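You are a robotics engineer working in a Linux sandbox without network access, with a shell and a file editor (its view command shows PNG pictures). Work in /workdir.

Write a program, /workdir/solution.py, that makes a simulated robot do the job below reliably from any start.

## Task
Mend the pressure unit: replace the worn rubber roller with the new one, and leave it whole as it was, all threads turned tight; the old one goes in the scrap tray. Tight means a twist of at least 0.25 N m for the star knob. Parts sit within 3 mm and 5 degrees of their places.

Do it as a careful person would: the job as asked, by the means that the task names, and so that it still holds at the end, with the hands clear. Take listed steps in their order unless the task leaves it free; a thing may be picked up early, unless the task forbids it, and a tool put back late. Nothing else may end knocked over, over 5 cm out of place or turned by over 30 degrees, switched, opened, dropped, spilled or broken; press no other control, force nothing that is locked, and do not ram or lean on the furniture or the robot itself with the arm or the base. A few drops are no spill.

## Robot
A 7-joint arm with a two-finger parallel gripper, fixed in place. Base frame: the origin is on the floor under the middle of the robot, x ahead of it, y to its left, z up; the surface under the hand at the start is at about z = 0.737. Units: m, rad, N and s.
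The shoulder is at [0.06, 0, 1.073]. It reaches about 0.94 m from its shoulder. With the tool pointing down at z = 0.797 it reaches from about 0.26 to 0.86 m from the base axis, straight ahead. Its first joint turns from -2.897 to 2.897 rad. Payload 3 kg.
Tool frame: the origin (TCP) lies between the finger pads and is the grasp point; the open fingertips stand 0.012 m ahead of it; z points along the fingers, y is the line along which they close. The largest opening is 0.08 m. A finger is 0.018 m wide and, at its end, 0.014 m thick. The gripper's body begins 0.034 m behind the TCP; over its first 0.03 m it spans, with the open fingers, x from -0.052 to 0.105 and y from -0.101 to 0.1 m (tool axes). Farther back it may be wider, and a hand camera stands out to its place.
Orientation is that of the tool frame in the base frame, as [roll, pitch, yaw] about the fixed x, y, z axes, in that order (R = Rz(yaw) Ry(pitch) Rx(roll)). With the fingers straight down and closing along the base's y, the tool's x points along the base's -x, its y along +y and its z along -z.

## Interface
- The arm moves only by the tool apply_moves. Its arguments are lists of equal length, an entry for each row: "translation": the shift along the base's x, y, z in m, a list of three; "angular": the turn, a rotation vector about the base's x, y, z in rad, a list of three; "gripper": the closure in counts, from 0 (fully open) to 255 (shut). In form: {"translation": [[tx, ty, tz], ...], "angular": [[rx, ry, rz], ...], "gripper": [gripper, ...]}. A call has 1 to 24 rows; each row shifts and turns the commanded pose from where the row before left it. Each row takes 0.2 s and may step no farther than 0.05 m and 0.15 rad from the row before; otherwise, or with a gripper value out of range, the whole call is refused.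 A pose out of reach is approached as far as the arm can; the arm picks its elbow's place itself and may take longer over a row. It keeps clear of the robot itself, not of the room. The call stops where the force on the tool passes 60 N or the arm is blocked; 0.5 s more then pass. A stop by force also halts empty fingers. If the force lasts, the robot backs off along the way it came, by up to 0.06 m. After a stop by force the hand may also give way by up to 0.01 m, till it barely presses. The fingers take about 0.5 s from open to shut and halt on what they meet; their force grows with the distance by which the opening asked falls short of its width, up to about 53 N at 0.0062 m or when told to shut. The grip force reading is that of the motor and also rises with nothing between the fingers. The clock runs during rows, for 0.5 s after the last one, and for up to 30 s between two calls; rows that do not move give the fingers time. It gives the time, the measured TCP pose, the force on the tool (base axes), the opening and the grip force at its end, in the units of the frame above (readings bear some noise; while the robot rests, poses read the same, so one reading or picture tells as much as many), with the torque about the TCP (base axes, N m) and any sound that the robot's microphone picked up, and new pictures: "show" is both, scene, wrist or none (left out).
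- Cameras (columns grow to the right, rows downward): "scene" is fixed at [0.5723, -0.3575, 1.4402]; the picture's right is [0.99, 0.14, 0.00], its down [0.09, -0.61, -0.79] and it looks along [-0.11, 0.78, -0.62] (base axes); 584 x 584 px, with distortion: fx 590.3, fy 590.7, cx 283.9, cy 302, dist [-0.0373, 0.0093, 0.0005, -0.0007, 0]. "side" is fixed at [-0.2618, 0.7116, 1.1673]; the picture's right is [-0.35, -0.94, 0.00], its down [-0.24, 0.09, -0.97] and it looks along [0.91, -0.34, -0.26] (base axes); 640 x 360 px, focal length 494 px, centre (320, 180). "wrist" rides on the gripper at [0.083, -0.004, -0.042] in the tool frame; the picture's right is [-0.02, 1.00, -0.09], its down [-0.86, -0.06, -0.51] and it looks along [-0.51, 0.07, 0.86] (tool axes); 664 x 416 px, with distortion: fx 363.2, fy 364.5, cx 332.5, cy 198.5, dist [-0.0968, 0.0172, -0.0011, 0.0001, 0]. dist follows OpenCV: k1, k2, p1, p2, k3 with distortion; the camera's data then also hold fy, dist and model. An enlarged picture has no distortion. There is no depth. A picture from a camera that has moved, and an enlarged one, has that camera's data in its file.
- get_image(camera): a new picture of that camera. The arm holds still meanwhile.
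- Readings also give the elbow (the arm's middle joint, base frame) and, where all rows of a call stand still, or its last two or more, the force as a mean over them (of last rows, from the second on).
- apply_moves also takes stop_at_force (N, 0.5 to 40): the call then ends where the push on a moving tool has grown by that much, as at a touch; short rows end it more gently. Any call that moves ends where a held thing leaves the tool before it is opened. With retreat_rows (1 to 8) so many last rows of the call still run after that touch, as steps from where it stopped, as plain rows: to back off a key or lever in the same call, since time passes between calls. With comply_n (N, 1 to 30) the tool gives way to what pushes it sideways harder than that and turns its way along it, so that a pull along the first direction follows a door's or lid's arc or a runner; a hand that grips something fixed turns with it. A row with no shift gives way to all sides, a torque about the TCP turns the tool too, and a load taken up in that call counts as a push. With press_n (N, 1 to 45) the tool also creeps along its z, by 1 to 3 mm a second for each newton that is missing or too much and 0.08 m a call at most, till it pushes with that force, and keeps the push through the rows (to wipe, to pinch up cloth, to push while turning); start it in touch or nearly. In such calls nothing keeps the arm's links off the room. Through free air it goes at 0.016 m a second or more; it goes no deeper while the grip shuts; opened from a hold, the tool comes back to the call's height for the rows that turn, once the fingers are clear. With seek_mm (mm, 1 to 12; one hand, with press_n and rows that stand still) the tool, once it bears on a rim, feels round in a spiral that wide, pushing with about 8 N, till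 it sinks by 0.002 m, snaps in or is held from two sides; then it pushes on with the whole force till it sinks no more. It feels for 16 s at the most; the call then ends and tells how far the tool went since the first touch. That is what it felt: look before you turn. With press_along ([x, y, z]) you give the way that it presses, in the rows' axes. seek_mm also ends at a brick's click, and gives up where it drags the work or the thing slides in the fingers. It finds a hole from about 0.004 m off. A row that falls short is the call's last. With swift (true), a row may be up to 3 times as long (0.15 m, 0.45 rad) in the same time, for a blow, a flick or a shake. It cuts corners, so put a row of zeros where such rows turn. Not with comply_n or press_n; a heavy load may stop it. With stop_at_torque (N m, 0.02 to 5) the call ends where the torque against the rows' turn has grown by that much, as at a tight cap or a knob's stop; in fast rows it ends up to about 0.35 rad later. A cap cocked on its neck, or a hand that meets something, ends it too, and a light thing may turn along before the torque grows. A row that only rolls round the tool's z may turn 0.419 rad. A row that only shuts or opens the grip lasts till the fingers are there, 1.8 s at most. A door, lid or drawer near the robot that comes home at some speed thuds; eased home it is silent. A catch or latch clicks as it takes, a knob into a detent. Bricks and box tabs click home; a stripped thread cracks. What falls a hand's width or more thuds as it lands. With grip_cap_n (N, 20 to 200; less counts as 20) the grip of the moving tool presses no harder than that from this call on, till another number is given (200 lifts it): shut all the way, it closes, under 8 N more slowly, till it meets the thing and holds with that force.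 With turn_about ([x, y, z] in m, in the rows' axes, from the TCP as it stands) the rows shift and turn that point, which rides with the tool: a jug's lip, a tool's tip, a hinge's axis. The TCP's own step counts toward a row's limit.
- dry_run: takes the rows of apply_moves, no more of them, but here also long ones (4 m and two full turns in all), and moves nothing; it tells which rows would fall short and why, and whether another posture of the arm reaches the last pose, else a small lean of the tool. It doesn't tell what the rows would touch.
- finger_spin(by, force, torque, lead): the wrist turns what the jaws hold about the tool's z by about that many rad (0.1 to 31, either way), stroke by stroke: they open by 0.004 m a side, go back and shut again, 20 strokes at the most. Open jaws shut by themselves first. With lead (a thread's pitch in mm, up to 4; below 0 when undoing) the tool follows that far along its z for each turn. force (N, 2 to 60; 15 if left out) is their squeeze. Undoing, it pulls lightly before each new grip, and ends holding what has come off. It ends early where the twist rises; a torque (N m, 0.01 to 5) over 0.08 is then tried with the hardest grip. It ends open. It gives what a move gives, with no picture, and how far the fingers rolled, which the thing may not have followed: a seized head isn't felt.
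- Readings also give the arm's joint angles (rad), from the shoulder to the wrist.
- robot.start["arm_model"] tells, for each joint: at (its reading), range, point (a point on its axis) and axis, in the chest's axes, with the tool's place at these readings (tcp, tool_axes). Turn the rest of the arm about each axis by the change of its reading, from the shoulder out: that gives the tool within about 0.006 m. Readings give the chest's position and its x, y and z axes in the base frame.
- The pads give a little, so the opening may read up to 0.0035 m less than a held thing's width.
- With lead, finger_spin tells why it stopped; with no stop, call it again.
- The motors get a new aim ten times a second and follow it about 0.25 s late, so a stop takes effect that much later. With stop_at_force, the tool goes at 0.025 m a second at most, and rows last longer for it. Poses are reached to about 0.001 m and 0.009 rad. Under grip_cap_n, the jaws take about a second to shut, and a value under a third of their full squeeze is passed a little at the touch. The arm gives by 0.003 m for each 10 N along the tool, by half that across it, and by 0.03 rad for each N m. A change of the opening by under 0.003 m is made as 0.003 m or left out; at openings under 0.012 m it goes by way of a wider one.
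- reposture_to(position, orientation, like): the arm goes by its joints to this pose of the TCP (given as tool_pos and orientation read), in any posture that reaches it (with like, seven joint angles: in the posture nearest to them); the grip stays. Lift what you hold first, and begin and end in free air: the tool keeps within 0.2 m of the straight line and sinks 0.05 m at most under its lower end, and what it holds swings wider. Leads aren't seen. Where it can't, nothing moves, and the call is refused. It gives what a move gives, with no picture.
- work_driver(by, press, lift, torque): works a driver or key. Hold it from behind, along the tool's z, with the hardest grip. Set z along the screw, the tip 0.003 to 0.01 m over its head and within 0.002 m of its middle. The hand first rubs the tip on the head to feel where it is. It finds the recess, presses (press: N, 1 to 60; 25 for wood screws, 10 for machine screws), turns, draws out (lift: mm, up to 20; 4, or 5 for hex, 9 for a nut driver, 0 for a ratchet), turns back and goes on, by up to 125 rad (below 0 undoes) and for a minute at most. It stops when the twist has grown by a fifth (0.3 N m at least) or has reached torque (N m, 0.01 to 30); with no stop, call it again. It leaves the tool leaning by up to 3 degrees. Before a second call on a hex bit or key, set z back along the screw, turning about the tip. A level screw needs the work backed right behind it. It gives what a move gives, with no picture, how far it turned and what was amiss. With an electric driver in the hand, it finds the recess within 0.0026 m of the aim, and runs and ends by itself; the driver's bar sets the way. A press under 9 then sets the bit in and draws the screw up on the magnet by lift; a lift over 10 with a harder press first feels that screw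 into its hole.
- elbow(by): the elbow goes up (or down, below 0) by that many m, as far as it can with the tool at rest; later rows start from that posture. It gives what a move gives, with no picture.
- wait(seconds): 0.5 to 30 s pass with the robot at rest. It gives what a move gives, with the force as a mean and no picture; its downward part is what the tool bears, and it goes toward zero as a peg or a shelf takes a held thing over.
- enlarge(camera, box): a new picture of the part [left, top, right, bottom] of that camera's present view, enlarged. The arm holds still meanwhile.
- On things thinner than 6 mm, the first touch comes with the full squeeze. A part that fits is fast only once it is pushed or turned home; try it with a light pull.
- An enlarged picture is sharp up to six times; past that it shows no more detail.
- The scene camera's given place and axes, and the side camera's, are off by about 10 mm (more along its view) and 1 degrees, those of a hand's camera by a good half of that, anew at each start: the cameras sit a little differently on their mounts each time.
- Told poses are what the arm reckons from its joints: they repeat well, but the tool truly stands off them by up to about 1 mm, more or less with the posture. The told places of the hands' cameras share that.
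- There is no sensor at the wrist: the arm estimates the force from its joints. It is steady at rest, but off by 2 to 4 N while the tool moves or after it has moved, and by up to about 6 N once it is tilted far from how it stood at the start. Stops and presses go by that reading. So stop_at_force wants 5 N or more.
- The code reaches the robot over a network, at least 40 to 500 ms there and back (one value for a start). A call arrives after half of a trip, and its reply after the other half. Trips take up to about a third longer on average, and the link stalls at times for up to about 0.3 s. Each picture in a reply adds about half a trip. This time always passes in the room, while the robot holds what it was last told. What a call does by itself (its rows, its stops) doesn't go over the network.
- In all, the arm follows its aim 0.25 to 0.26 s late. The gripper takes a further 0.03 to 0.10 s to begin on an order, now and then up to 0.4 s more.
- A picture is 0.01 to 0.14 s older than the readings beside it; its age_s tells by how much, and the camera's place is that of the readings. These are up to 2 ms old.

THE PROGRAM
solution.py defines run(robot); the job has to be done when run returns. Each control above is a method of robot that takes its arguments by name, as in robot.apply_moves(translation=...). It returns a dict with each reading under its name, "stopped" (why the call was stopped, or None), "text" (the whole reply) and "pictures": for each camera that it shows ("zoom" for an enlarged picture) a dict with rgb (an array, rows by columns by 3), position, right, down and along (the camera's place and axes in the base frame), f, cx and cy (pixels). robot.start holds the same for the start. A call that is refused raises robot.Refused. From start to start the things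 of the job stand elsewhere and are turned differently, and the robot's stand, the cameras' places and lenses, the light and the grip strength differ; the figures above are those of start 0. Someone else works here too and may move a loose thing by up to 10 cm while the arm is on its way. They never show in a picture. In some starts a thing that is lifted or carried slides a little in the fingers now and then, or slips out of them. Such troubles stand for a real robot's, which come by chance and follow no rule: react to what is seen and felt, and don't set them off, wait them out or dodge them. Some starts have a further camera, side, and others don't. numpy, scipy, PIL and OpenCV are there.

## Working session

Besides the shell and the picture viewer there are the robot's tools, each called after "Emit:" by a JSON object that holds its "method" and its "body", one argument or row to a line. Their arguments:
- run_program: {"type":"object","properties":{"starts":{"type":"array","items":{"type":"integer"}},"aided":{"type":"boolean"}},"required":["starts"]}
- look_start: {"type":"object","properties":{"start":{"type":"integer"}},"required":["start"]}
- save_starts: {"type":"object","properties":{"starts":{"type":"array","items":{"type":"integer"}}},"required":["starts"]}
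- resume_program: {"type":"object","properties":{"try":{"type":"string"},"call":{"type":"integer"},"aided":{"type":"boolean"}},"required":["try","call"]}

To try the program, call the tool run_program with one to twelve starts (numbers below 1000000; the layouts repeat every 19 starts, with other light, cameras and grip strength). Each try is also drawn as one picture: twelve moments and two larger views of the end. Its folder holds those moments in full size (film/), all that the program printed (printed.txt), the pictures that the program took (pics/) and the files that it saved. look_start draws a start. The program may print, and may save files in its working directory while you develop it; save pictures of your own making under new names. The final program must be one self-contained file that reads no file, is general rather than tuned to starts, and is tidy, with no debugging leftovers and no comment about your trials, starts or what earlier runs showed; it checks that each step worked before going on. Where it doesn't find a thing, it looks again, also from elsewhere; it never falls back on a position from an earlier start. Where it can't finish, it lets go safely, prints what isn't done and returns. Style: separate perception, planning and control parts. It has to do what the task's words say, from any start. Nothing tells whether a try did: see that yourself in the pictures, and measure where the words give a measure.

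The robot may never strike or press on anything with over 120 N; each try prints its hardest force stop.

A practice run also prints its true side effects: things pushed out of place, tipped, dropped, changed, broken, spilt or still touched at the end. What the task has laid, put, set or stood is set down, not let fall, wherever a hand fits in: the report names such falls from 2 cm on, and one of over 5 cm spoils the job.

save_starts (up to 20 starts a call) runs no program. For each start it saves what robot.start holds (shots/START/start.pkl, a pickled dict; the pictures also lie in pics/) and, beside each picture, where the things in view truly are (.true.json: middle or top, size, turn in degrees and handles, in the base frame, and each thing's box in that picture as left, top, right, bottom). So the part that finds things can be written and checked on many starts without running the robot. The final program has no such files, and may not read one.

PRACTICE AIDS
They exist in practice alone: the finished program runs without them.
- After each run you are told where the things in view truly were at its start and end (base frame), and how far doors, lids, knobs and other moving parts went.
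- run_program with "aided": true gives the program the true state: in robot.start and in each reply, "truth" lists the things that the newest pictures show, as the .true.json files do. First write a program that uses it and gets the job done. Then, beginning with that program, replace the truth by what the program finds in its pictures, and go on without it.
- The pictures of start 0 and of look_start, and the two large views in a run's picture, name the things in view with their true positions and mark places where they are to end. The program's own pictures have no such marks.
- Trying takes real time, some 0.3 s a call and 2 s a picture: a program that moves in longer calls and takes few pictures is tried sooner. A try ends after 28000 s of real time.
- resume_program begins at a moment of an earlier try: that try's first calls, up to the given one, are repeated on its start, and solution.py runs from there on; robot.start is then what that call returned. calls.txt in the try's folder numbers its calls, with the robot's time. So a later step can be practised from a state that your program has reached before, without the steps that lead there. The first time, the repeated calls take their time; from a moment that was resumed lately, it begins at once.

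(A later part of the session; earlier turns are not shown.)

```bash
cd /workdir && ls && wc -l src/*.py && cat src/h_job.py
```

```text
__pycache__
build.py
dev
pics
runs
shots
solution.py
src
start0
view
   28 src/a_head.py
  252 src/b_geom.py
   99 src/c_things.py
  264 src/d_view.py
  269 src/e_world.py
  247 src/f_plan.py
   72 src/g_arm.py
  458 src/h_job.py
 1689 total
# ====================================================================== the job

STROKE = 4.2                        # one turn of the wrist, well inside its range
LEAD = 1.25 * MM / (2 * np.pi)      # a knob's rise for each radian
BRACE = 6 * MM                      # the arm's give under the push that keeps the unit from turning
TIGHT = 0.45                        # the twist aimed at, in N m; the margin over 0.25 covers the reading's error
HOME = 2.5 * MM                     # a part that is nearer than this to its seat is on it
PECKS = [np.zeros(3)] + [radius * MM * level(first + k * np.pi / 3)
                         for radius, first in ((1.4, 0), (2.6, np.pi / 6)) for k in (0, 2, 4, 1, 3, 5)]


class Job:
    def __init__(self, robot):
        self.robot, self.arm, self.world, self.reach = robot, Arm(robot), World(), Reach(robot.start)
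        self.view = View(robot.start["pictures"]["wrist"])
        self.mount, self.table_tone = ORIGIN, None
        self.hand = Hand(self.arm.pose.inverse() @ self.view.pose)
        self.plan = Planner(self.world, self.hand, self.reach)

    # ---- getting about and looking

    @property
    def jaws(self):
        return self.arm.width if self.hand.load else max(self.arm.width, self.arm.opening)

    def travel(self, goal):
        stopped = self.arm.move(*self.plan.route(self.arm.aim, goal, self.jaws), stride=0.03 if self.hand.load else 0.045)
        self.check_hold()
        if stopped:
            raise Trouble("the arm was stopped on its way")

    def look(self, viewpoint=None):
        if viewpoint:
            self.travel(viewpoint)
        picture = self.arm.picture()
        self.view = View(picture, self.mount, self.hand.bodies(self.arm.pose, self.arm.width)[1:2], self.table_tone)
        self.check_hold()
        if self.hand.holds:
            self.check_load()
            self.view.cover.append(self.held)
        return self.view

    def unit_guesses(self):
        """Where to look for the unit: where the fixed cameras see it, then all round the robot."""
        bearings = self.reach.bearing(self.arm.pose.p) + np.array(sorted(np.arange(-1.5, 1.6, 0.1), key=abs))
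        ring = np.array([at_height(self.reach.shoulder + 0.62 * level(bearing), self.world.table) for bearing in bearings])
        for camera in ("scene", "side"):
            if camera in self.robot.start["pictures"]:
                view = View(self.robot.start["pictures"][camera])
                ahead = ring[np.argmin(np.linalg.norm(view.project(ring) - view.centre, axis=1))]
                unit = self.world.spot_unit(view, ahead, 0.6)
                if unit:
                    yield unit.pose.p
        yield from ring[np.round((bearings - bearings[0]) / 0.1) % 5 == 0]

    def survey(self):
        """Find the unit, calibrate the wrist camera on it and map what stands around it."""
        world = self.world
        self.mount = ORIGIN
        for guess in self.unit_guesses():
            unit = world.spot_unit(self.look(self.plan.viewpoint(guess + 0.05 * Z, 0.42)), guess, 0.25)
            if unit:
                break
        else:
            raise Trouble("the unit is nowhere to be seen")
        world.things[UNIT], self.table_tone = unit, self.view.middle_tone
        views, sightings = [self.view], [unit]
        for twist, pitch in ((0.9, -0.2), (0, 0.15), (0, -0.4), (-1.1, -0.3), (-2.1, -0.1), (-2.9, -0.2)):
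            view = self.look(self.plan.viewpoint(unit.middle, 0.25, twist, pitch))
            found = search(view, unit, 0.04, 0, ways=ANY_WAY)
            if found and found[0][0] > world.SURE:
                views, sightings = views + [view], sightings + [found[0][1]]
        if len(views) < 5:
            raise Trouble("the unit could not be measured")
        self.mount, world.things[UNIT] = calibrate(views, sightings, unit)
        self.hand.camera = self.arm.pose.inverse() @ self.view.told @ self.mount
        world.table = world.unit.foot
        world.read_build(views)
        for along in (-0.22, 0.22):
            views.append(self.look(self.plan.viewpoint(world.unit.pose.outward([along, -0.08, 0]), 0.44)))
        overviews = [views[0], *views[-2:]]
        world.seek_leaflet(overviews, self.reach.bearing(world.unit.pose.p))
        for view in overviews:
            world.note_bare(view)
        for name in (NEW, TRAY):
            if not any(world.seek(name, view, world.unit.pose.p, 0.5) for view in reversed(overviews)):
                self.find(name)

    def find(self, name):
        """Look for a thing that isn't where it was: first from here, then from above, then farther afield."""
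        world = self.world
        last = at_height(world.things.get(name, world.unit).middle, world.table)
        fallen = name in world.lost
        if not fallen and world.seek(name, self.view, last, 0.13):
            return
        afield = [last + 0.22 * level(world.unit.pose.yaw + side * np.pi / 3) for side in (0, 5, 4, 3, 2, 1)]
        for target, twists in [(last, (0, -1.5, -2.9, 1.1))] + [(place, (0, -1.5, -2.9)) for place in afield]:
            views = []
            for twist in twists:
                views.append(self.look(self.plan.viewpoint(target + 0.03 * Z, 0.3, twist)))
                if ((not fallen and world.seek(name, self.view, target, 0.3))
                        or (name in PARTS and len(views) > 1 and world.seek_fallen(name, views, target, 0.17))):
                    world.lost.discard(name)
                    return
        raise Trouble(f"the {name} is nowhere to be seen")

    def sight(self, name, working_pose, seat=None):
        """Look closely at a thing, or one seat of the unit, from near where the hand is to work on it."""
        if name in self.world.lost:
            self.find(name)
        for _ in range(3):
            before = self.world.things[name]
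            target = self.world.seated(seat) if seat else before
            view = self.look(self.plan.close_viewpoint(working_pose(), self.jaws, target, self.world.besides(name), self.view))
            followed = self.world.follow(name, view)
            if not followed:
                print(f"The {name} isn't seen where it was; looking for it.")
                self.find(name)
            if norm(self.world.things[name].middle - before.middle) < (0.015 if followed else 0.003):
                return
        raise Trouble(f"the {name} could not be seen clearly")

    # ---- taking and leaving parts

    @property
    def held(self):
        return self.hand.load.at(self.arm.pose @ self.hand.load.pose)

    def shut_on(self, name):
        self.arm.grip(0)
        if not -4 * MM < self.arm.width - PARTS[name].width * self.world.mm < 2.5 * MM:
            raise Trouble(f"the fingers missed the {name}")

    def let_go(self):
        """Open the fingers, lift them off the part and feel that they are empty; gives the part as it was left."""
        arm, name, place, body = self.arm, self.hand.holds, self.arm.pose, self.held
        for rock in (0, 0.06, -0.06, 0.12, -0.12):
            arm.grip(self.plan.opening(name))
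            if rock:
                print(f"The {name} clings to a finger; setting it back and rocking it free.")
                arm.move(place.turned(rock * place.R[:, 1]), stride=5 * MM, stop_at_force=10)
            arm.rise(0.045, stride=0.02)
            arm.grip(0)
            if arm.width < 5 * MM:
                arm.opening, self.hand.holds, self.hand.load = self.plan.opening(name), None, None
                return body
        raise Trouble(f"the {name} clings to a finger")

    def check_hold(self):
        name = self.hand.holds
        if name and self.arm.width < 0.4 * PARTS[name].width * self.world.mm:
            self.world.lose(name, self.held)
            self.hand.holds = self.hand.load = None
            raise Trouble(f"the {name} slipped out of the fingers")

    def check_load(self):
        """See in the latest picture whether the held part has slid in the fingers."""
        before = self.held
        seen = see_load(self.view, self.hand.holds, before, self.arm.pose)
        if seen:
            slid = norm((seen.middle - before.middle) @ self.arm.pose.R * [1, 0, 1])
            pivoted = norm(seen.pose.R[:, 2] - before.pose.R[:, 2]) * before.size / 2
            if max(slid, pivoted) > 1.5 * MM:
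                self.hand.take(self.hand.holds, seen, self.arm.pose)

    def height_over(self, z):
        """How high the held part is over this level. If it seems high, look whether it has only slid."""
        self.check_hold()
        if self.held.foot - z > HOME:
            self.look()
        return self.held.foot - z

    def close_on(self, name, grasp, body):
        arm, across = self.arm, grasp.R[:, 1]
        arm.opening = self.plan.opening(name)
        self.travel(grasp.shifted((max(body.top - grasp.p[2], 0) + FINGERTIP + 6 * MM) * normalised(Z - across[2] * across)))
        if arm.move(grasp, stride=5 * MM, stop_at_force=10) and norm(arm.pose.p - grasp.p) > 2.5 * MM:
            raise Trouble(f"the fingers met something at the {name}")
        arm.settle(grasp, 0.5 * MM, 0.1 if PARTS[name].long else 0.03)
        self.shut_on(name)

    def pick(self, name):
        """Take a part from the table or off the unit, unless it is in the hand already."""
        world = self.world
        if self.hand.holds == name:
            return
        if name in world.fitted and name in KNOBS:
            body = self.unscrew(name)
        else:
            self.sight(UNIT if name in world.fitted else name, lambda: self.plan.grasp(name, world.body(name)))
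            body = world.body(name)
            self.close_on(name, self.plan.grasp(name, body), body)
        self.hand.take(name, body, self.arm.pose)
        world.remove(name)
        if body.gap(world.unit, 0.01) < 0.01:
            self.draw_off(name)

    def draw_off(self, name):
        """Ease the held part up till it is clear of the pins."""
        world = self.world
        on_pin = norm((self.held.middle - world.seated(name).middle)[:2]) < self.held.size / 4
        clear = world.table + PARTS[name].entry * world.mm + 4 * MM if on_pin else self.held.foot + 0.02
        for force in (10, 12, 16, 20):
            self.arm.rise(max(clear + 3 * MM - self.held.foot, MM), stride=5 * MM, stop_at_force=force)
            self.check_hold()
            if self.held.foot > clear:
                return
            self.arm.wiggle(0.004 if PARTS[name].long else 0.15)
        world.lose(name, self.let_go())
        if on_pin and name in KNOBS:
            world.add(name)
        raise Trouble(f"the {name} sticks on the unit")

    def put_down(self, *places):
        """Lower the held part till it is felt to stand at one of these places, and only then let go."""
        arm, name, floor = self.arm, self.hand.holds, places[0].p[2]
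        self.look(self.plan.raised_clear(self.plan.holding(*places), self.jaws))
        for force in (7, 10):
            arm.rise(floor - self.held.foot - 7 * MM, stride=5 * MM, stop_at_force=force)
            height = self.height_over(floor)
            if height < HOME:
                break
        if abs(height) > 6 * MM:
            raise Blocked(f"the {name} found no footing")
        body = self.let_go()
        self.world.things[name] = body.at(Pose(at_height(body.pose.p, floor), spin(body.pose.yaw * Z)))
        if body.tilt > 0.5:
            self.world.lose(name, body)

    # ---- pins and threads

    def lower_onto_pin(self, name, home):
        """Ease the held part down onto its pin; where it lands on the tip, try a little aside. Tells whether it went on."""
        arm, part, mm = self.arm, PARTS[name], self.world.mm
        over = home.shifted(((part.entry - part.seat) * mm + 7 * MM) * Z)
        self.travel(over.shifted(5 * MM * Z))
        arm.settle(over, lever=0.1 if part.long else 0.03)
        for aside in PECKS:
            if aside.any():
                arm.rise(3 * MM)
                arm.move(over.shifted(aside).lifted_to(arm.aim.p[2]))
            arm.rise(home.p[2] - arm.pose.p[2] - 5 * MM, stride=4 * MM, stop_at_force=10)
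            if self.height_over(self.world.table + part.entry * mm - 2 * HOME) < HOME:
                return True
        return False

    def slide_home(self, name):
        """Slide the held part down its pins, stirring it wherever it catches; tells whether it got home."""
        arm, world = self.arm, self.world
        self.sight(UNIT, lambda: self.plan.holding(world.seated(name).pose))
        if not self.lower_onto_pin(name, self.plan.holding(world.seated(name).pose)):
            return False
        seat = world.seated(name).foot
        for radius in (0.7 * MM, 0.7 * MM, 1.5 * MM, 2.2 * MM):
            if self.height_over(seat) < HOME:
                break
            arm.wiggle(0.006 if PARTS[name].long else 0.15, radius, press_n=8)
            self.check_hold()
            arm.rise(seat - self.held.foot - 5 * MM, stride=4 * MM, stop_at_force=10)
        return self.height_over(seat) < HOME

    def stroke_start(self, point, direction):
        """The tool over a knob, wound up for a stroke counter-clockwise (1) or clockwise (-1)."""
        return tool_pose(point, self.reach.yaw_for(point, self.reach.middle_twist + direction * STROKE / 2))

    def stroke_left(self, direction):
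        return STROKE / 2 + direction * (self.reach.twist(self.arm.aim) - self.reach.middle_twist)

    def sight_seat(self, name):
        self.sight(UNIT, lambda: self.plan.above(self.world.seated(name)), seat=name)

    def measure(self, name):
        """How high above its seat a part is seen on its pin. If it isn't there, it counts as lost."""
        world = self.world
        self.sight_seat(name)
        height = world.height_on_pin(name, self.view)
        for twist in (-0.8, -2.5):
            if height is None and world.follow(UNIT, self.look(self.plan.viewpoint(world.seated(name).middle, 0.2, twist))):
                height = world.height_on_pin(name, self.view)
        if height is None:
            world.lose(name, world.seated(name))
            raise Trouble(f"the {name} isn't seen on the unit")
        return height

    def grip_knob(self, name, direction):
        """Look at a knob on its stud and close the fingers on it; gives its height above its seat."""
        height = self.measure(name)
        seated = self.world.seated(name)
        knob = seated.at(seated.pose.shifted(height * Z))
        self.close_on(name, self.stroke_start(knob.pose.p + self.plan.grip_height(name) * Z, direction), knob)
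        return height

    def regrip(self, name, point, direction):
        arm, start = self.arm, self.stroke_start(point, direction)
        arm.grip(self.plan.opening(name), arm.aim.lifted_to(arm.pose.p[2]))
        arm.turn(self.reach.twist(arm.aim) - self.reach.twist(start))
        arm.settle(start, 0.7 * MM)
        self.shut_on(name)

    def unscrew(self, name):
        """Turn a knob till a light pull lifts it; gives it as it then is, in the fingers."""
        arm, world = self.arm, self.world
        height = self.grip_knob(name, 1)
        seated, grip = world.seated(name), arm.pose.p - height * Z
        arm.rise(-BRACE)
        arm.turn(0.6, swing=0.1)
        arm.rise(BRACE)
        for _ in range(16):
            stroke = self.stroke_left(1)
            if arm.turn(stroke, stroke * LEAD, stop_at_torque=0.5):
                raise Trouble(f"the {name} doesn't turn freely")
            height, before = min(height + stroke * LEAD, THREAD * world.mm), arm.pose.p
            if height > THREAD * world.mm - 2.5 * MM:
                arm.rise(4 * MM, stride=MM, stop_at_force=6)
                if arm.pose.p[2] > before[2] + 3 * MM:
                    return seated.at(seated.pose.shifted(at_height(arm.pose.p - grip, height + arm.pose.p[2] - before[2])))
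            self.regrip(name, grip + height * Z, 1)
        raise Trouble(f"the {name} doesn't come off")

    def start_thread(self, name):
        """Set the held knob on its stud and turn it a little under a light push; tells whether it went on."""
        self.sight_seat(name)
        stud = self.stroke_start(self.world.seated(name).pose.p, -1)
        if not self.lower_onto_pin(name, stud.shifted(-stud.R @ self.hand.load.pose.p)):
            return False
        self.arm.turn(-STROKE / 3, swing=0.14, about=self.held.pose.p, press_n=7, stop_at_torque=0.5)
        return True

    def tighten(self, name):
        """Run a knob down its thread, slowly near the seat, pushing the unit onto the table all the while."""
        arm = self.arm
        height = self.grip_knob(name, -1)
        grip = arm.pose.p - height * Z
        while height > -2.5 * MM:
            if self.stroke_left(-1) < 0.3:
                self.regrip(name, grip + max(height, 0) * Z, -1)
            wrist, free_run = arm.wrist, (height - 1.4 * MM) / LEAD
            stroke, swing = (min(self.stroke_left(-1), free_run), 0.4) if free_run > 0.5 else (self.stroke_left(-1), 0.06)
            arm.move(arm.aim.lifted_to(grip[2] + max(height, 0) - BRACE))
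            if arm.turn(-stroke, -stroke * LEAD, swing, stop_at_torque=0.35) and self.nip_up():
                arm.grip(self.plan.opening(name), arm.aim.lifted_to(arm.pose.p[2]))
                arm.rise(0.04, stride=0.02)
                return
            height -= max(arm.wrist - wrist, 0.1) * LEAD
        raise Trouble(f"the {name} doesn't come tight")

    def nip_up(self):
        """Turn the gripped knob on in small steps, weighing the twist after each; tells whether it came tight."""
        arm, width, readings, snug = self.arm, self.arm.width, [], 0
        arm.rise(-BRACE)
        while self.stroke_left(-1) > -0.25:
            arm.turn(-0.03, swing=0.03)
            readings.append(arm.torque)
            twist = sum(readings[-4:]) / 4
            snug += twist > 0.3
            if twist > TIGHT or snug > 8 or (snug and arm.width > width + MM):
                return True
            if len(readings) >= 6 and twist < 0.05:
                break
        return False

    # ---- the steps

    def set_aside(self, name):
        self.pick(name)
        self.put_down(self.plan.parking(self.held))

    def scrap(self, name):
        world = self.world
        if name in world.lost:
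            self.find(name)
        if not world.in_tray(name):
            self.pick(name)
            self.sight(TRAY, lambda: self.plan.holding(*self.plan.scrap_places()))
            self.put_down(*self.plan.scrap_places())
        self.sight(name, lambda: self.plan.above(world.things[name]))
        if not world.follow(TRAY, self.view):
            self.find(TRAY)
        if not world.in_tray(name):
            raise Trouble(f"the {name} isn't in the {TRAY}")

    def refit(self, name):
        world = self.world
        if name not in world.fitted:
            self.pick(name)
            for _ in range(4):
                if np.pi - self.hand.load.tilt > (0.05 if name in KNOBS else 0.1):
                    self.set_aside(name)
                    self.pick(name)
            if not (self.start_thread(name) if name in KNOBS else self.slide_home(name)):
                self.draw_off(name)
                self.set_aside(name)
                raise Trouble(f"the {name} didn't go onto the unit")
            self.let_go()
            world.add(name)
        if name in KNOBS:
            self.tighten(name)
        if self.measure(name) > HOME:
            if name not in KNOBS:
                world.lose(name, world.seated(name))
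            raise Trouble(f"the {name} isn't down on its seat")

    def recover(self, trouble):
        """Back away from a trouble; where something was in the way, see again where the loose things are."""
        arm = self.arm
        if not self.hand.holds and arm.width > 0.01:
            arm.grip(max(arm.opening, min(arm.width + PLAY, WIDE_OPEN) if arm.opening == 0 else 0))
        arm.move(self.plan.raised_clear(arm.pose, self.jaws), stride=5 * MM, stop_at_force=20)
        if not self.hand.holds:
            arm.grip(WIDE_OPEN)
        self.check_hold()
        if isinstance(trouble, Blocked):
            for name in set(self.world.things) - {LEAFLET} - self.world.lost:
                if not self.world.follow(name, self.look(self.plan.viewpoint(self.world.things[name].middle, 0.3))):
                    self.find(name)

    def persist(self, step, *arguments):
        trouble = None
        for _ in range(6):
            try:
                if trouble:
                    print(f"Trying again, as {trouble}.")
                    self.recover(trouble)
                return step(*arguments)
            except (Trouble, self.robot.Refused) as latest:
                trouble = latest
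        raise Trouble(trouble)

    def withdraw(self):
        """Set down whatever is still held and lift the open hand clear of everything."""
        arm = self.arm
        if self.hand.holds:
            with suppress(Trouble):
                self.put_down(self.plan.parking(self.held))
        if self.hand.holds:
            arm.rise(self.world.table - self.held.foot - 5 * MM, stride=5 * MM, stop_at_force=8)
            self.let_go()
        self.recover(None)
        arm.move(self.plan.raised_clear(arm.pose, WIDE_OPEN, margin=0.12))


def run(robot):
    job = Job(robot)
    steps = [("find the things", job.survey)]
    steps += [(f"take off the {name}", job.set_aside, name) for name in (*KNOBS, GUARD, BRIDGE, COLLAR)]
    steps += [(f"put the {WORN} in the {TRAY}", job.scrap, WORN)]
    steps += [(f"fit the {name}", job.refit, name) for name in (NEW, COLLAR, BRIDGE, GUARD, *KNOBS)]
    steps += [(f"see that the {WORN} is still in the {TRAY}", job.scrap, WORN)]
    try:
        while steps:
            job.persist(*steps[0][1:])
            steps.pop(0)
        print("The unit is mended.")
    except Trouble as trouble:
        print(f"Giving up, as {trouble}. Not done: {'; '.join(step[0] for step in steps)}.")
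    job.withdraw()
```

```bash
cd /workdir && cat src/f_plan.py src/g_arm.py
```

```text
# ====================================================================== planning

FINGERTIP = 0.012       # how far the fingers reach beyond the TCP
PLAY = 0.012            # how much wider than a part the fingers open
WIDE_OPEN = 0.08
ALL_ROUND = np.arange(24) * np.pi / 12


def tool_pose(point, yaw, pitch=0.0):
    """The tool pointing down with its x along `yaw`, then leaned about the line of its fingers."""
    return Pose(np.array(point, float), np.c_[level(yaw), level(yaw - np.pi / 2), -Z] @ spin(pitch * Y))


@lru_cache(maxsize=None)
def finger_shape(opening_mm):
    inner = opening_mm / 2
    finger = block((-10, 10), (inner, inner + 15), (-10, 12)) + block((-11, 11), (inner, inner + 27), (-34, -8))
    return finger + finger.placed(R=spin(np.pi * Z))


class Hand:
    """The hand's shape and what it holds: `load` is the held part as a body in the tool frame."""

    def __init__(self, camera):
        self.camera = camera
        x, y, _ = camera.p / MM
        self.palm = (block((-24, 24), (-102, 102), (-65, -34)) + block((-33, 33), (-106, 106), (-110, -65))
                     + block((-53, -20), (-22, 22), (-92, -46)) + block((-60, 60), (-90, 90), (-220, -110))
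                     + block((x - 20, x + 25), (y - 21, y + 21), (-80, -32)) + block((30, x), (-12, 12), (-110, -62)))
        self.holds = self.load = None

    def take(self, name, body, tool):
        """Note a part as held. Closing, the fingers centre it and square it up between them."""
        pose = tool.inverse() @ body.pose
        axis = normalised(pose.R[:, 2] * [1, 0, 1])
        side = Y * np.sign(pose.R[1, 1]) if PARTS[name].long else normalised(np.cross(axis, pose.R[:, 0]))
        self.holds, self.load = name, body.at(Pose(pose.p * [1, 0, 1], np.c_[np.cross(side, axis), side, axis]))

    def bodies(self, pose, opening):
        bodies = [Body(self.palm, pose), Body(finger_shape(round(opening / MM)), pose)]
        return bodies + [self.load.at(pose @ self.load.pose)] if self.load else bodies


class Reach:
    """Which tool poses the arm can take."""

    def __init__(self, start):
        model = start["arm_model"]
        joints = np.array(model["point"])
        self.shoulder = np.array(start["chest position"]) + joints[1]
        self.span = norm(joints[3] - joints[1]) + norm(joints[5] - joints[3]) - 0.012
        to_tool, axis = np.array(model["tcp"]) - joints[5], np.array(model["axis"][6])
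        self.hand_length, self.hand_offset = to_tool @ axis, norm(np.cross(to_tool, axis))
        self.least_twist, self.most_twist = model["range"][6] + np.array([0.5, -0.5])
        self.middle_twist = (self.least_twist + self.most_twist) / 2

    def bearing(self, point):
        return heading(point - self.shoulder)

    def twist(self, pose):
        """About the angle of the last joint; it is zero with the tool's x toward the shoulder."""
        return self.middle_twist + wrap(self.bearing(pose.p) + np.pi - pose.yaw - self.middle_twist)

    def yaw_for(self, point, twist):
        return self.bearing(point) + np.pi - twist

    def spare(self, pose):
        """How much farther the arm could stretch."""
        x, y, z = pose.inward(self.shoulder)
        return self.span - np.hypot(np.hypot(x, y) - self.hand_offset, z + self.hand_length)

    def allows(self, pose):
        return (self.spare(pose) >= 0 and norm((pose.p - self.shoulder)[:2]) > 0.28
                and self.least_twist <= self.twist(pose) <= self.most_twist)

    def leaned(self, pose):
        """The pose, leaned outward just enough to come within reach."""
        axis = level(self.bearing(pose.p) - np.pi / 2)
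        leans = (pose.turned(angle * axis) for angle in np.arange(0, 0.7, 0.02))
        return next((lean for lean in leans if self.spare(lean) >= 0), pose)


class Planner:
    """Chooses grasps, places, viewpoints and routes."""

    def __init__(self, world, hand, reach):
        self.world, self.hand, self.reach = world, hand, reach

    def room(self, body, obstacles, enough):
        return min([enough] + [body.gap(obstacle, enough) for obstacle in obstacles])

    def opening(self, name):
        return PARTS[name].width * self.world.mm + PLAY

    def grip_height(self, name):
        """How high over a part's foot it is gripped; the fingertips stay off whatever it rests on."""
        return max(PARTS[name].grip * self.world.mm, FINGERTIP + 2.5 * MM)

    def strain(self, pose, name):
        """How awkward this pose is for taking or leaving a part; infinite where the hand doesn't fit."""
        lean = np.arccos(np.clip(-pose.R[2, 2], -1, 1))
        if lean > 0.8 or not self.reach.allows(pose):
            return np.inf
        palm, fingers = self.hand.bodies(pose, self.opening(name))[:2]
        rooms = np.array([self.room(body, self.world.besides(name), 0.012) for body in (palm, fingers)])
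        if rooms.min() < 1.5 * MM or palm.foot < self.world.table + 4 * MM:
            return np.inf
        return np.sum(1 - rooms / 0.012) + 0.03 * (1 + 10 * lean) * abs(self.reach.twist(pose) + 0.4)

    def easiest(self, name, options):
        """The pose with the least sum of penalty and strain, out of (penalty, pose) pairs."""
        least, best = np.inf, None
        for penalty, pose in sorted(options, key=lambda option: option[0]):
            cost = penalty + self.strain(pose, name) if penalty < least else np.inf
            if cost < least:
                least, best = cost, pose
        if best is None:
            raise Blocked(f"the hand has no room at the {name}")
        return best

    def grasp(self, name, body):
        """The easiest grasp with which a part can be fitted: along its axis, or as near to that as the hand gets."""
        part, frame, yaws = PARTS[name], body.pose, (0, np.pi)
        if not part.long:
            axis, lying = frame.R[:, 2], np.sin(body.tilt) > 0.5
            side = normalised(np.cross(axis, Z if lying else self.world.unit.pose.R[:, 0]))
            frame, yaws = Pose(frame.p, np.c_[np.cross(side, axis), side, axis]), ALL_ROUND
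        options = []
        for yaw, pitch in product(yaws, np.arange(-20, 20) * np.pi / 20):
            pose = frame @ tool_pose(self.grip_height(name) * Z, yaw, pitch)
            fingers = Body(finger_shape(round(self.opening(name) / MM)), pose)
            unfit = part.long and not self.reach.allows(self.world.seated(name).pose @ tool_pose(ORIGIN.p, yaw))
            options.append((10 * abs(pitch) + 10 * abs(pose.R[2, 1]) + 3 * unfit,
                            pose.shifted(max(0.0, self.world.table + 2.5 * MM - fingers.foot) * Z)))
        return self.easiest(name, options)

    def holding(self, *places):
        """The easiest tool pose that stands the held part at one of these places, as upright as may be."""
        name, load = self.hand.holds, self.hand.load
        askew = np.arctan2(load.pose.R[0, 2], -load.pose.R[2, 2])
        slacks = np.linspace(0, askew, 1 + int(abs(askew) / 0.1))
        options = []
        for place, turn, slack in product(places, [0] if PARTS[name].long else ALL_ROUND, slacks):
            tool = place.turned(turn * Z) @ load.pose.inverse()
            tool = self.reach.leaned(tool.turned(-slack * tool.R[:, 1]))
            part = load.at(tool @ load.pose)
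            options.append((10 * part.tilt, tool.shifted((place.p[2] - part.foot) * Z)))
        return self.easiest(name, options)

    def parking(self, held):
        """The nearest free place on the table where the held part can be left and taken up again."""
        unit, name = self.world.unit, self.hand.holds
        spots = unit.pose.outward([(x, y, 0) for x in np.arange(-0.5, 0.5, 0.02) for y in np.arange(-0.3, 0.3, 0.02)])
        spots = spots[self.world.is_table(spots)]
        yaw = unit.pose.yaw + np.pi * round(wrap(held.pose.yaw - unit.pose.yaw) / np.pi)
        for margin in (0.08, 0.05, 0.03):
            half = np.ptp(held.shape.corners, axis=0) / 2 + margin
            patch = [(x, y, 0) for x in np.linspace(-half[0], half[0], 25) for y in np.linspace(-half[1], half[1], 15)]
            for spot in sorted(spots, key=lambda spot: norm(spot - held.pose.p)):
                parked = held.at(Pose(spot, spin(yaw * Z)))
                tools = [parked.pose.turned(turn * Z) @ self.hand.load.pose.inverse()
                         for turn in ([0] if PARTS[name].long else np.arange(8) * np.pi / 4)]
                if (self.reach.spare(tool_pose(spot, 0)) > 0.02
                        and self.room(parked, self.world.besides(), 0.045) >= 0.045
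                        and self.world.is_table(parked.pose.outward(patch)).all()
                        and min(self.strain(tool_pose(tool.p, tool.yaw), name) for tool in tools) < 0.07):
                    return parked.pose
        raise Trouble(f"there is no free place for the {name}")

    def scrap_places(self):
        """Places on the tray's floor, from its middle outward."""
        tray = self.world.things[TRAY]
        leeway = (tray.shape.corners.max(0)[:2] - 0.042).clip(0)
        return [tray.pose @ Pose(at_height(leeway * spot, TRAY_WALL * MM), np.eye(3)) for spot in product((0, -1, 1), repeat=2)]

    def raised_clear(self, pose, opening, margin=0.02):
        """The pose, lifted till hand and load are clear of all things."""
        obstacles = self.world.besides()
        while any(body.foot < self.world.table + 0.045 or self.room(body, obstacles, margin) < margin
                  for body in self.hand.bodies(pose, opening)):
            pose = pose.shifted(5 * MM * Z)
        return pose

    def above(self, body):
        """The tool on top of a body, with the camera on the robot's side."""
        return tool_pose(at_height(body.middle, body.top), self.reach.yaw_for(body.middle, 0))

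    def viewpoint(self, target, distance, twist=0.0, pitch=0.0):
        """A tool pose from which the wrist camera looks at the target."""
        tool = tool_pose(target, self.reach.yaw_for(target, twist), pitch)
        tool = tool.shifted(-tool.R @ self.hand.camera.outward(distance * (Z - 0.1 * Y)))
        return self.within_reach(self.raised_clear(tool, WIDE_OPEN, 0.04))

    def within_reach(self, tool):
        outward = level(self.reach.bearing(tool.p))
        while norm((tool.p - self.reach.shoulder)[:2]) < 0.3:
            tool = tool.shifted(0.01 * outward)
        while self.reach.spare(tool) < 0.01:
            tool = tool.shifted(0.01 * normalised(self.reach.shoulder - tool.p))
        return tool

    def close_viewpoint(self, tool, opening, target, obstacles, lens):
        """A pose near the tool's from which the camera (as in the view `lens`) sees most of the target."""
        points = target.skin[::len(target.skin) // 150 + 1]

        def merit(pose):
            camera = pose @ self.hand.camera
            seen = lens.frames(lens.project(points, camera), margin=15)
            for body in self.hand.bodies(pose, opening)[1:] + obstacles:
                seen &= ~body.hides(points, camera.p)
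            return seen.mean() - 2.5 * norm(pose.p - tool.p)

        shifts = product((0, -0.04, 0.04, 0.08), (0, -0.07, 0.07), (0.04, 0.08, 0.13))
        poses = [tool.shifted(spin(tool.yaw * Z) @ shift) for shift in shifts]
        return max((self.raised_clear(self.within_reach(pose), opening) for pose in poses), key=merit)

    def track(self, start, goal):
        """The corners of the way across the table. A load goes round the front of the unit rather than over it."""
        if not self.hand.load:
            return np.array([start.p, goal.p])
        unit = self.world.unit
        ends = unit.pose.inward([start.p, goal.p])
        overhang = np.abs(unit.pose.inward(start.outward(self.hand.load.corners)) - ends[0]).max(0)
        zone = (unit.shape.corners.max(0) * unit.scale + overhang + 0.03)[:2]
        lane = ends * [1, 0, 1] + np.sign(unit.pose.inward(self.reach.shoulder)[1]) * (zone[1] + 0.01) * Y

        def exposure(corners):
            points, length = along_track(corners, np.linspace(0, 1, 100))
            return length * (1 + 3 * np.all(np.abs(points[:, :2]) < zone, axis=1).mean())

        tracks = [np.array([ends[0], *via, ends[1]]) for via in ([], lane[:1], lane[1:], lane)]
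        return unit.pose.outward(min(tracks, key=exposure))

    def route(self, start, goal, opening):
        """Waypoints up, across and down to the goal. A load travels no higher than it has to."""
        turn = wrap(self.reach.bearing(goal.p) - self.reach.bearing(start.p)) + self.reach.twist(start) - self.reach.twist(goal)
        leans = [spin_of(tool_pose(pose.p, pose.yaw).R.T @ pose.R) for pose in (start, goal)]
        height = min(start.p[2], goal.p[2]) if self.hand.load else max(start.p[2], goal.p[2])
        track = self.track(start.lifted_to(height), goal.lifted_to(height))
        count = max(along_track(track, [0])[1] / 0.03, np.hypot(turn, norm(leans[1] - leans[0])) / 0.14)
        shares = np.linspace(0, 1, 2 + int(count))
        steps = [self.raised_clear(tool_pose(point, start.yaw + t * turn) @ ORIGIN.turned((1 - t) * leans[0] + t * leans[1]), opening)
                 for t, point in zip(shares, along_track(track, shares)[0])]
        heights = [step.p[2] for step in steps]
        return [step.lifted_to(max(heights[max(k - 1, 0):k + 2])) for k, step in enumerate(steps)] + [goal]


# ====================================================================== control

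class Arm:
    """Moves the arm and keeps its latest readings; `aim` is the pose that it was last sent to."""

    def __init__(self, robot):
        self.robot = robot
        self.note(robot.start)
        self.aim, self.opening = self.pose, WIDE_OPEN

    def note(self, reply):
        self.reply = reply
        self.pose = Pose(np.array(reply["tool_pos"]), Rotation.from_euler("xyz", reply["orientation"]).as_matrix())
        self.width, self.wrist = reply["gripper_width"], reply["joint angles"][6]
        self.torque = reply["wrist_torque"][2]

    def move(self, *poses, stride=0.04, swing=0.145, rest=0, **options):
        """Go through these poses, then stand for `rest` rows; tells whether the arm was stopped."""
        rows = []
        for before, after in zip((self.aim, *poses), poses):
            shift, turn = after.p - before.p, spin_of(after.R @ before.R.T)
            count = int(np.ceil(max(norm(shift) / stride, norm(turn) / swing) - 1e-6))
            rows += [np.r_[shift, turn] / max(count, 1)] * count
            self.aim = after
        rows = np.array(rows + [np.zeros(6)] * (rest if rows else max(rest, 1)))
        for batch in np.array_split(rows, -(-len(rows) // 24)):
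            closure = int(np.clip(round(255 * (1 - self.opening / WIDE_OPEN)), 0, 255))
            self.note(self.robot.apply_moves(translation=batch[:, :3].tolist(), angular=batch[:, 3:].tolist(),
                                             gripper=[closure] * len(batch), **options))
            if self.reply["stopped"]:
                break
        if self.reply["stopped"] or "press_n" in options or norm(self.pose.p - self.aim.p) > 0.008:
            self.aim = self.pose
        return bool(self.reply["stopped"])

    def settle(self, goal, tolerance=0.3 * MM, lever=0.03):
        """Creep up to the goal till points within `lever` of the tool are that close to their places."""
        if norm(goal.p - self.aim.p) > 1.5 * MM or norm(spin_of(goal.R @ self.aim.R.T)) > 0.015:
            self.move(goal)
        for _ in range(6):
            shift, turn = goal.p - self.pose.p, spin_of(goal.R @ self.pose.R.T)
            if max(norm(shift * [1, 1, 0.4]), lever * norm(turn * [0.4, 0.4, 1])) < tolerance:
                break
            self.move(self.aim.shifted(0.6 * shift).turned(0.6 * turn))
        self.aim = self.pose

    def rise(self, by, **options):
        return self.move(self.aim.shifted(by * Z), **options)

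    def turn(self, angle, rise=0.0, swing=0.4, about=None, **options):
        """Roll about the vertical, counter-clockwise from above, rising as it goes."""
        count = int(np.ceil(abs(angle) / swing))
        axis = -self.aim.R[:, 2] if swing > 0.15 else Z
        steps = [self.aim.turned(t * angle * axis, about).shifted(t * rise * Z) for t in np.arange(1, count + 1) / count]
        return self.move(*steps, swing=swing, **options)

    def wiggle(self, angle, radius=0.7 * MM, **options):
        """Stir the tool round a tiny circle, rocking it about the vertical."""
        phases = np.arange(1, 13) * np.pi / 3
        steps = [self.aim.shifted(radius * level(phase)).turned(angle * np.sin(phase / 2) * Z) for phase in phases]
        return self.move(*steps, self.aim, **options)

    def grip(self, opening, *poses):
        """Set the fingers' opening, going through these poses meanwhile."""
        self.opening = opening
        self.move(*poses, rest=2)

    def picture(self):
        self.move(rest=1, show="wrist")
        return self.reply["pictures"]["wrist"]
```

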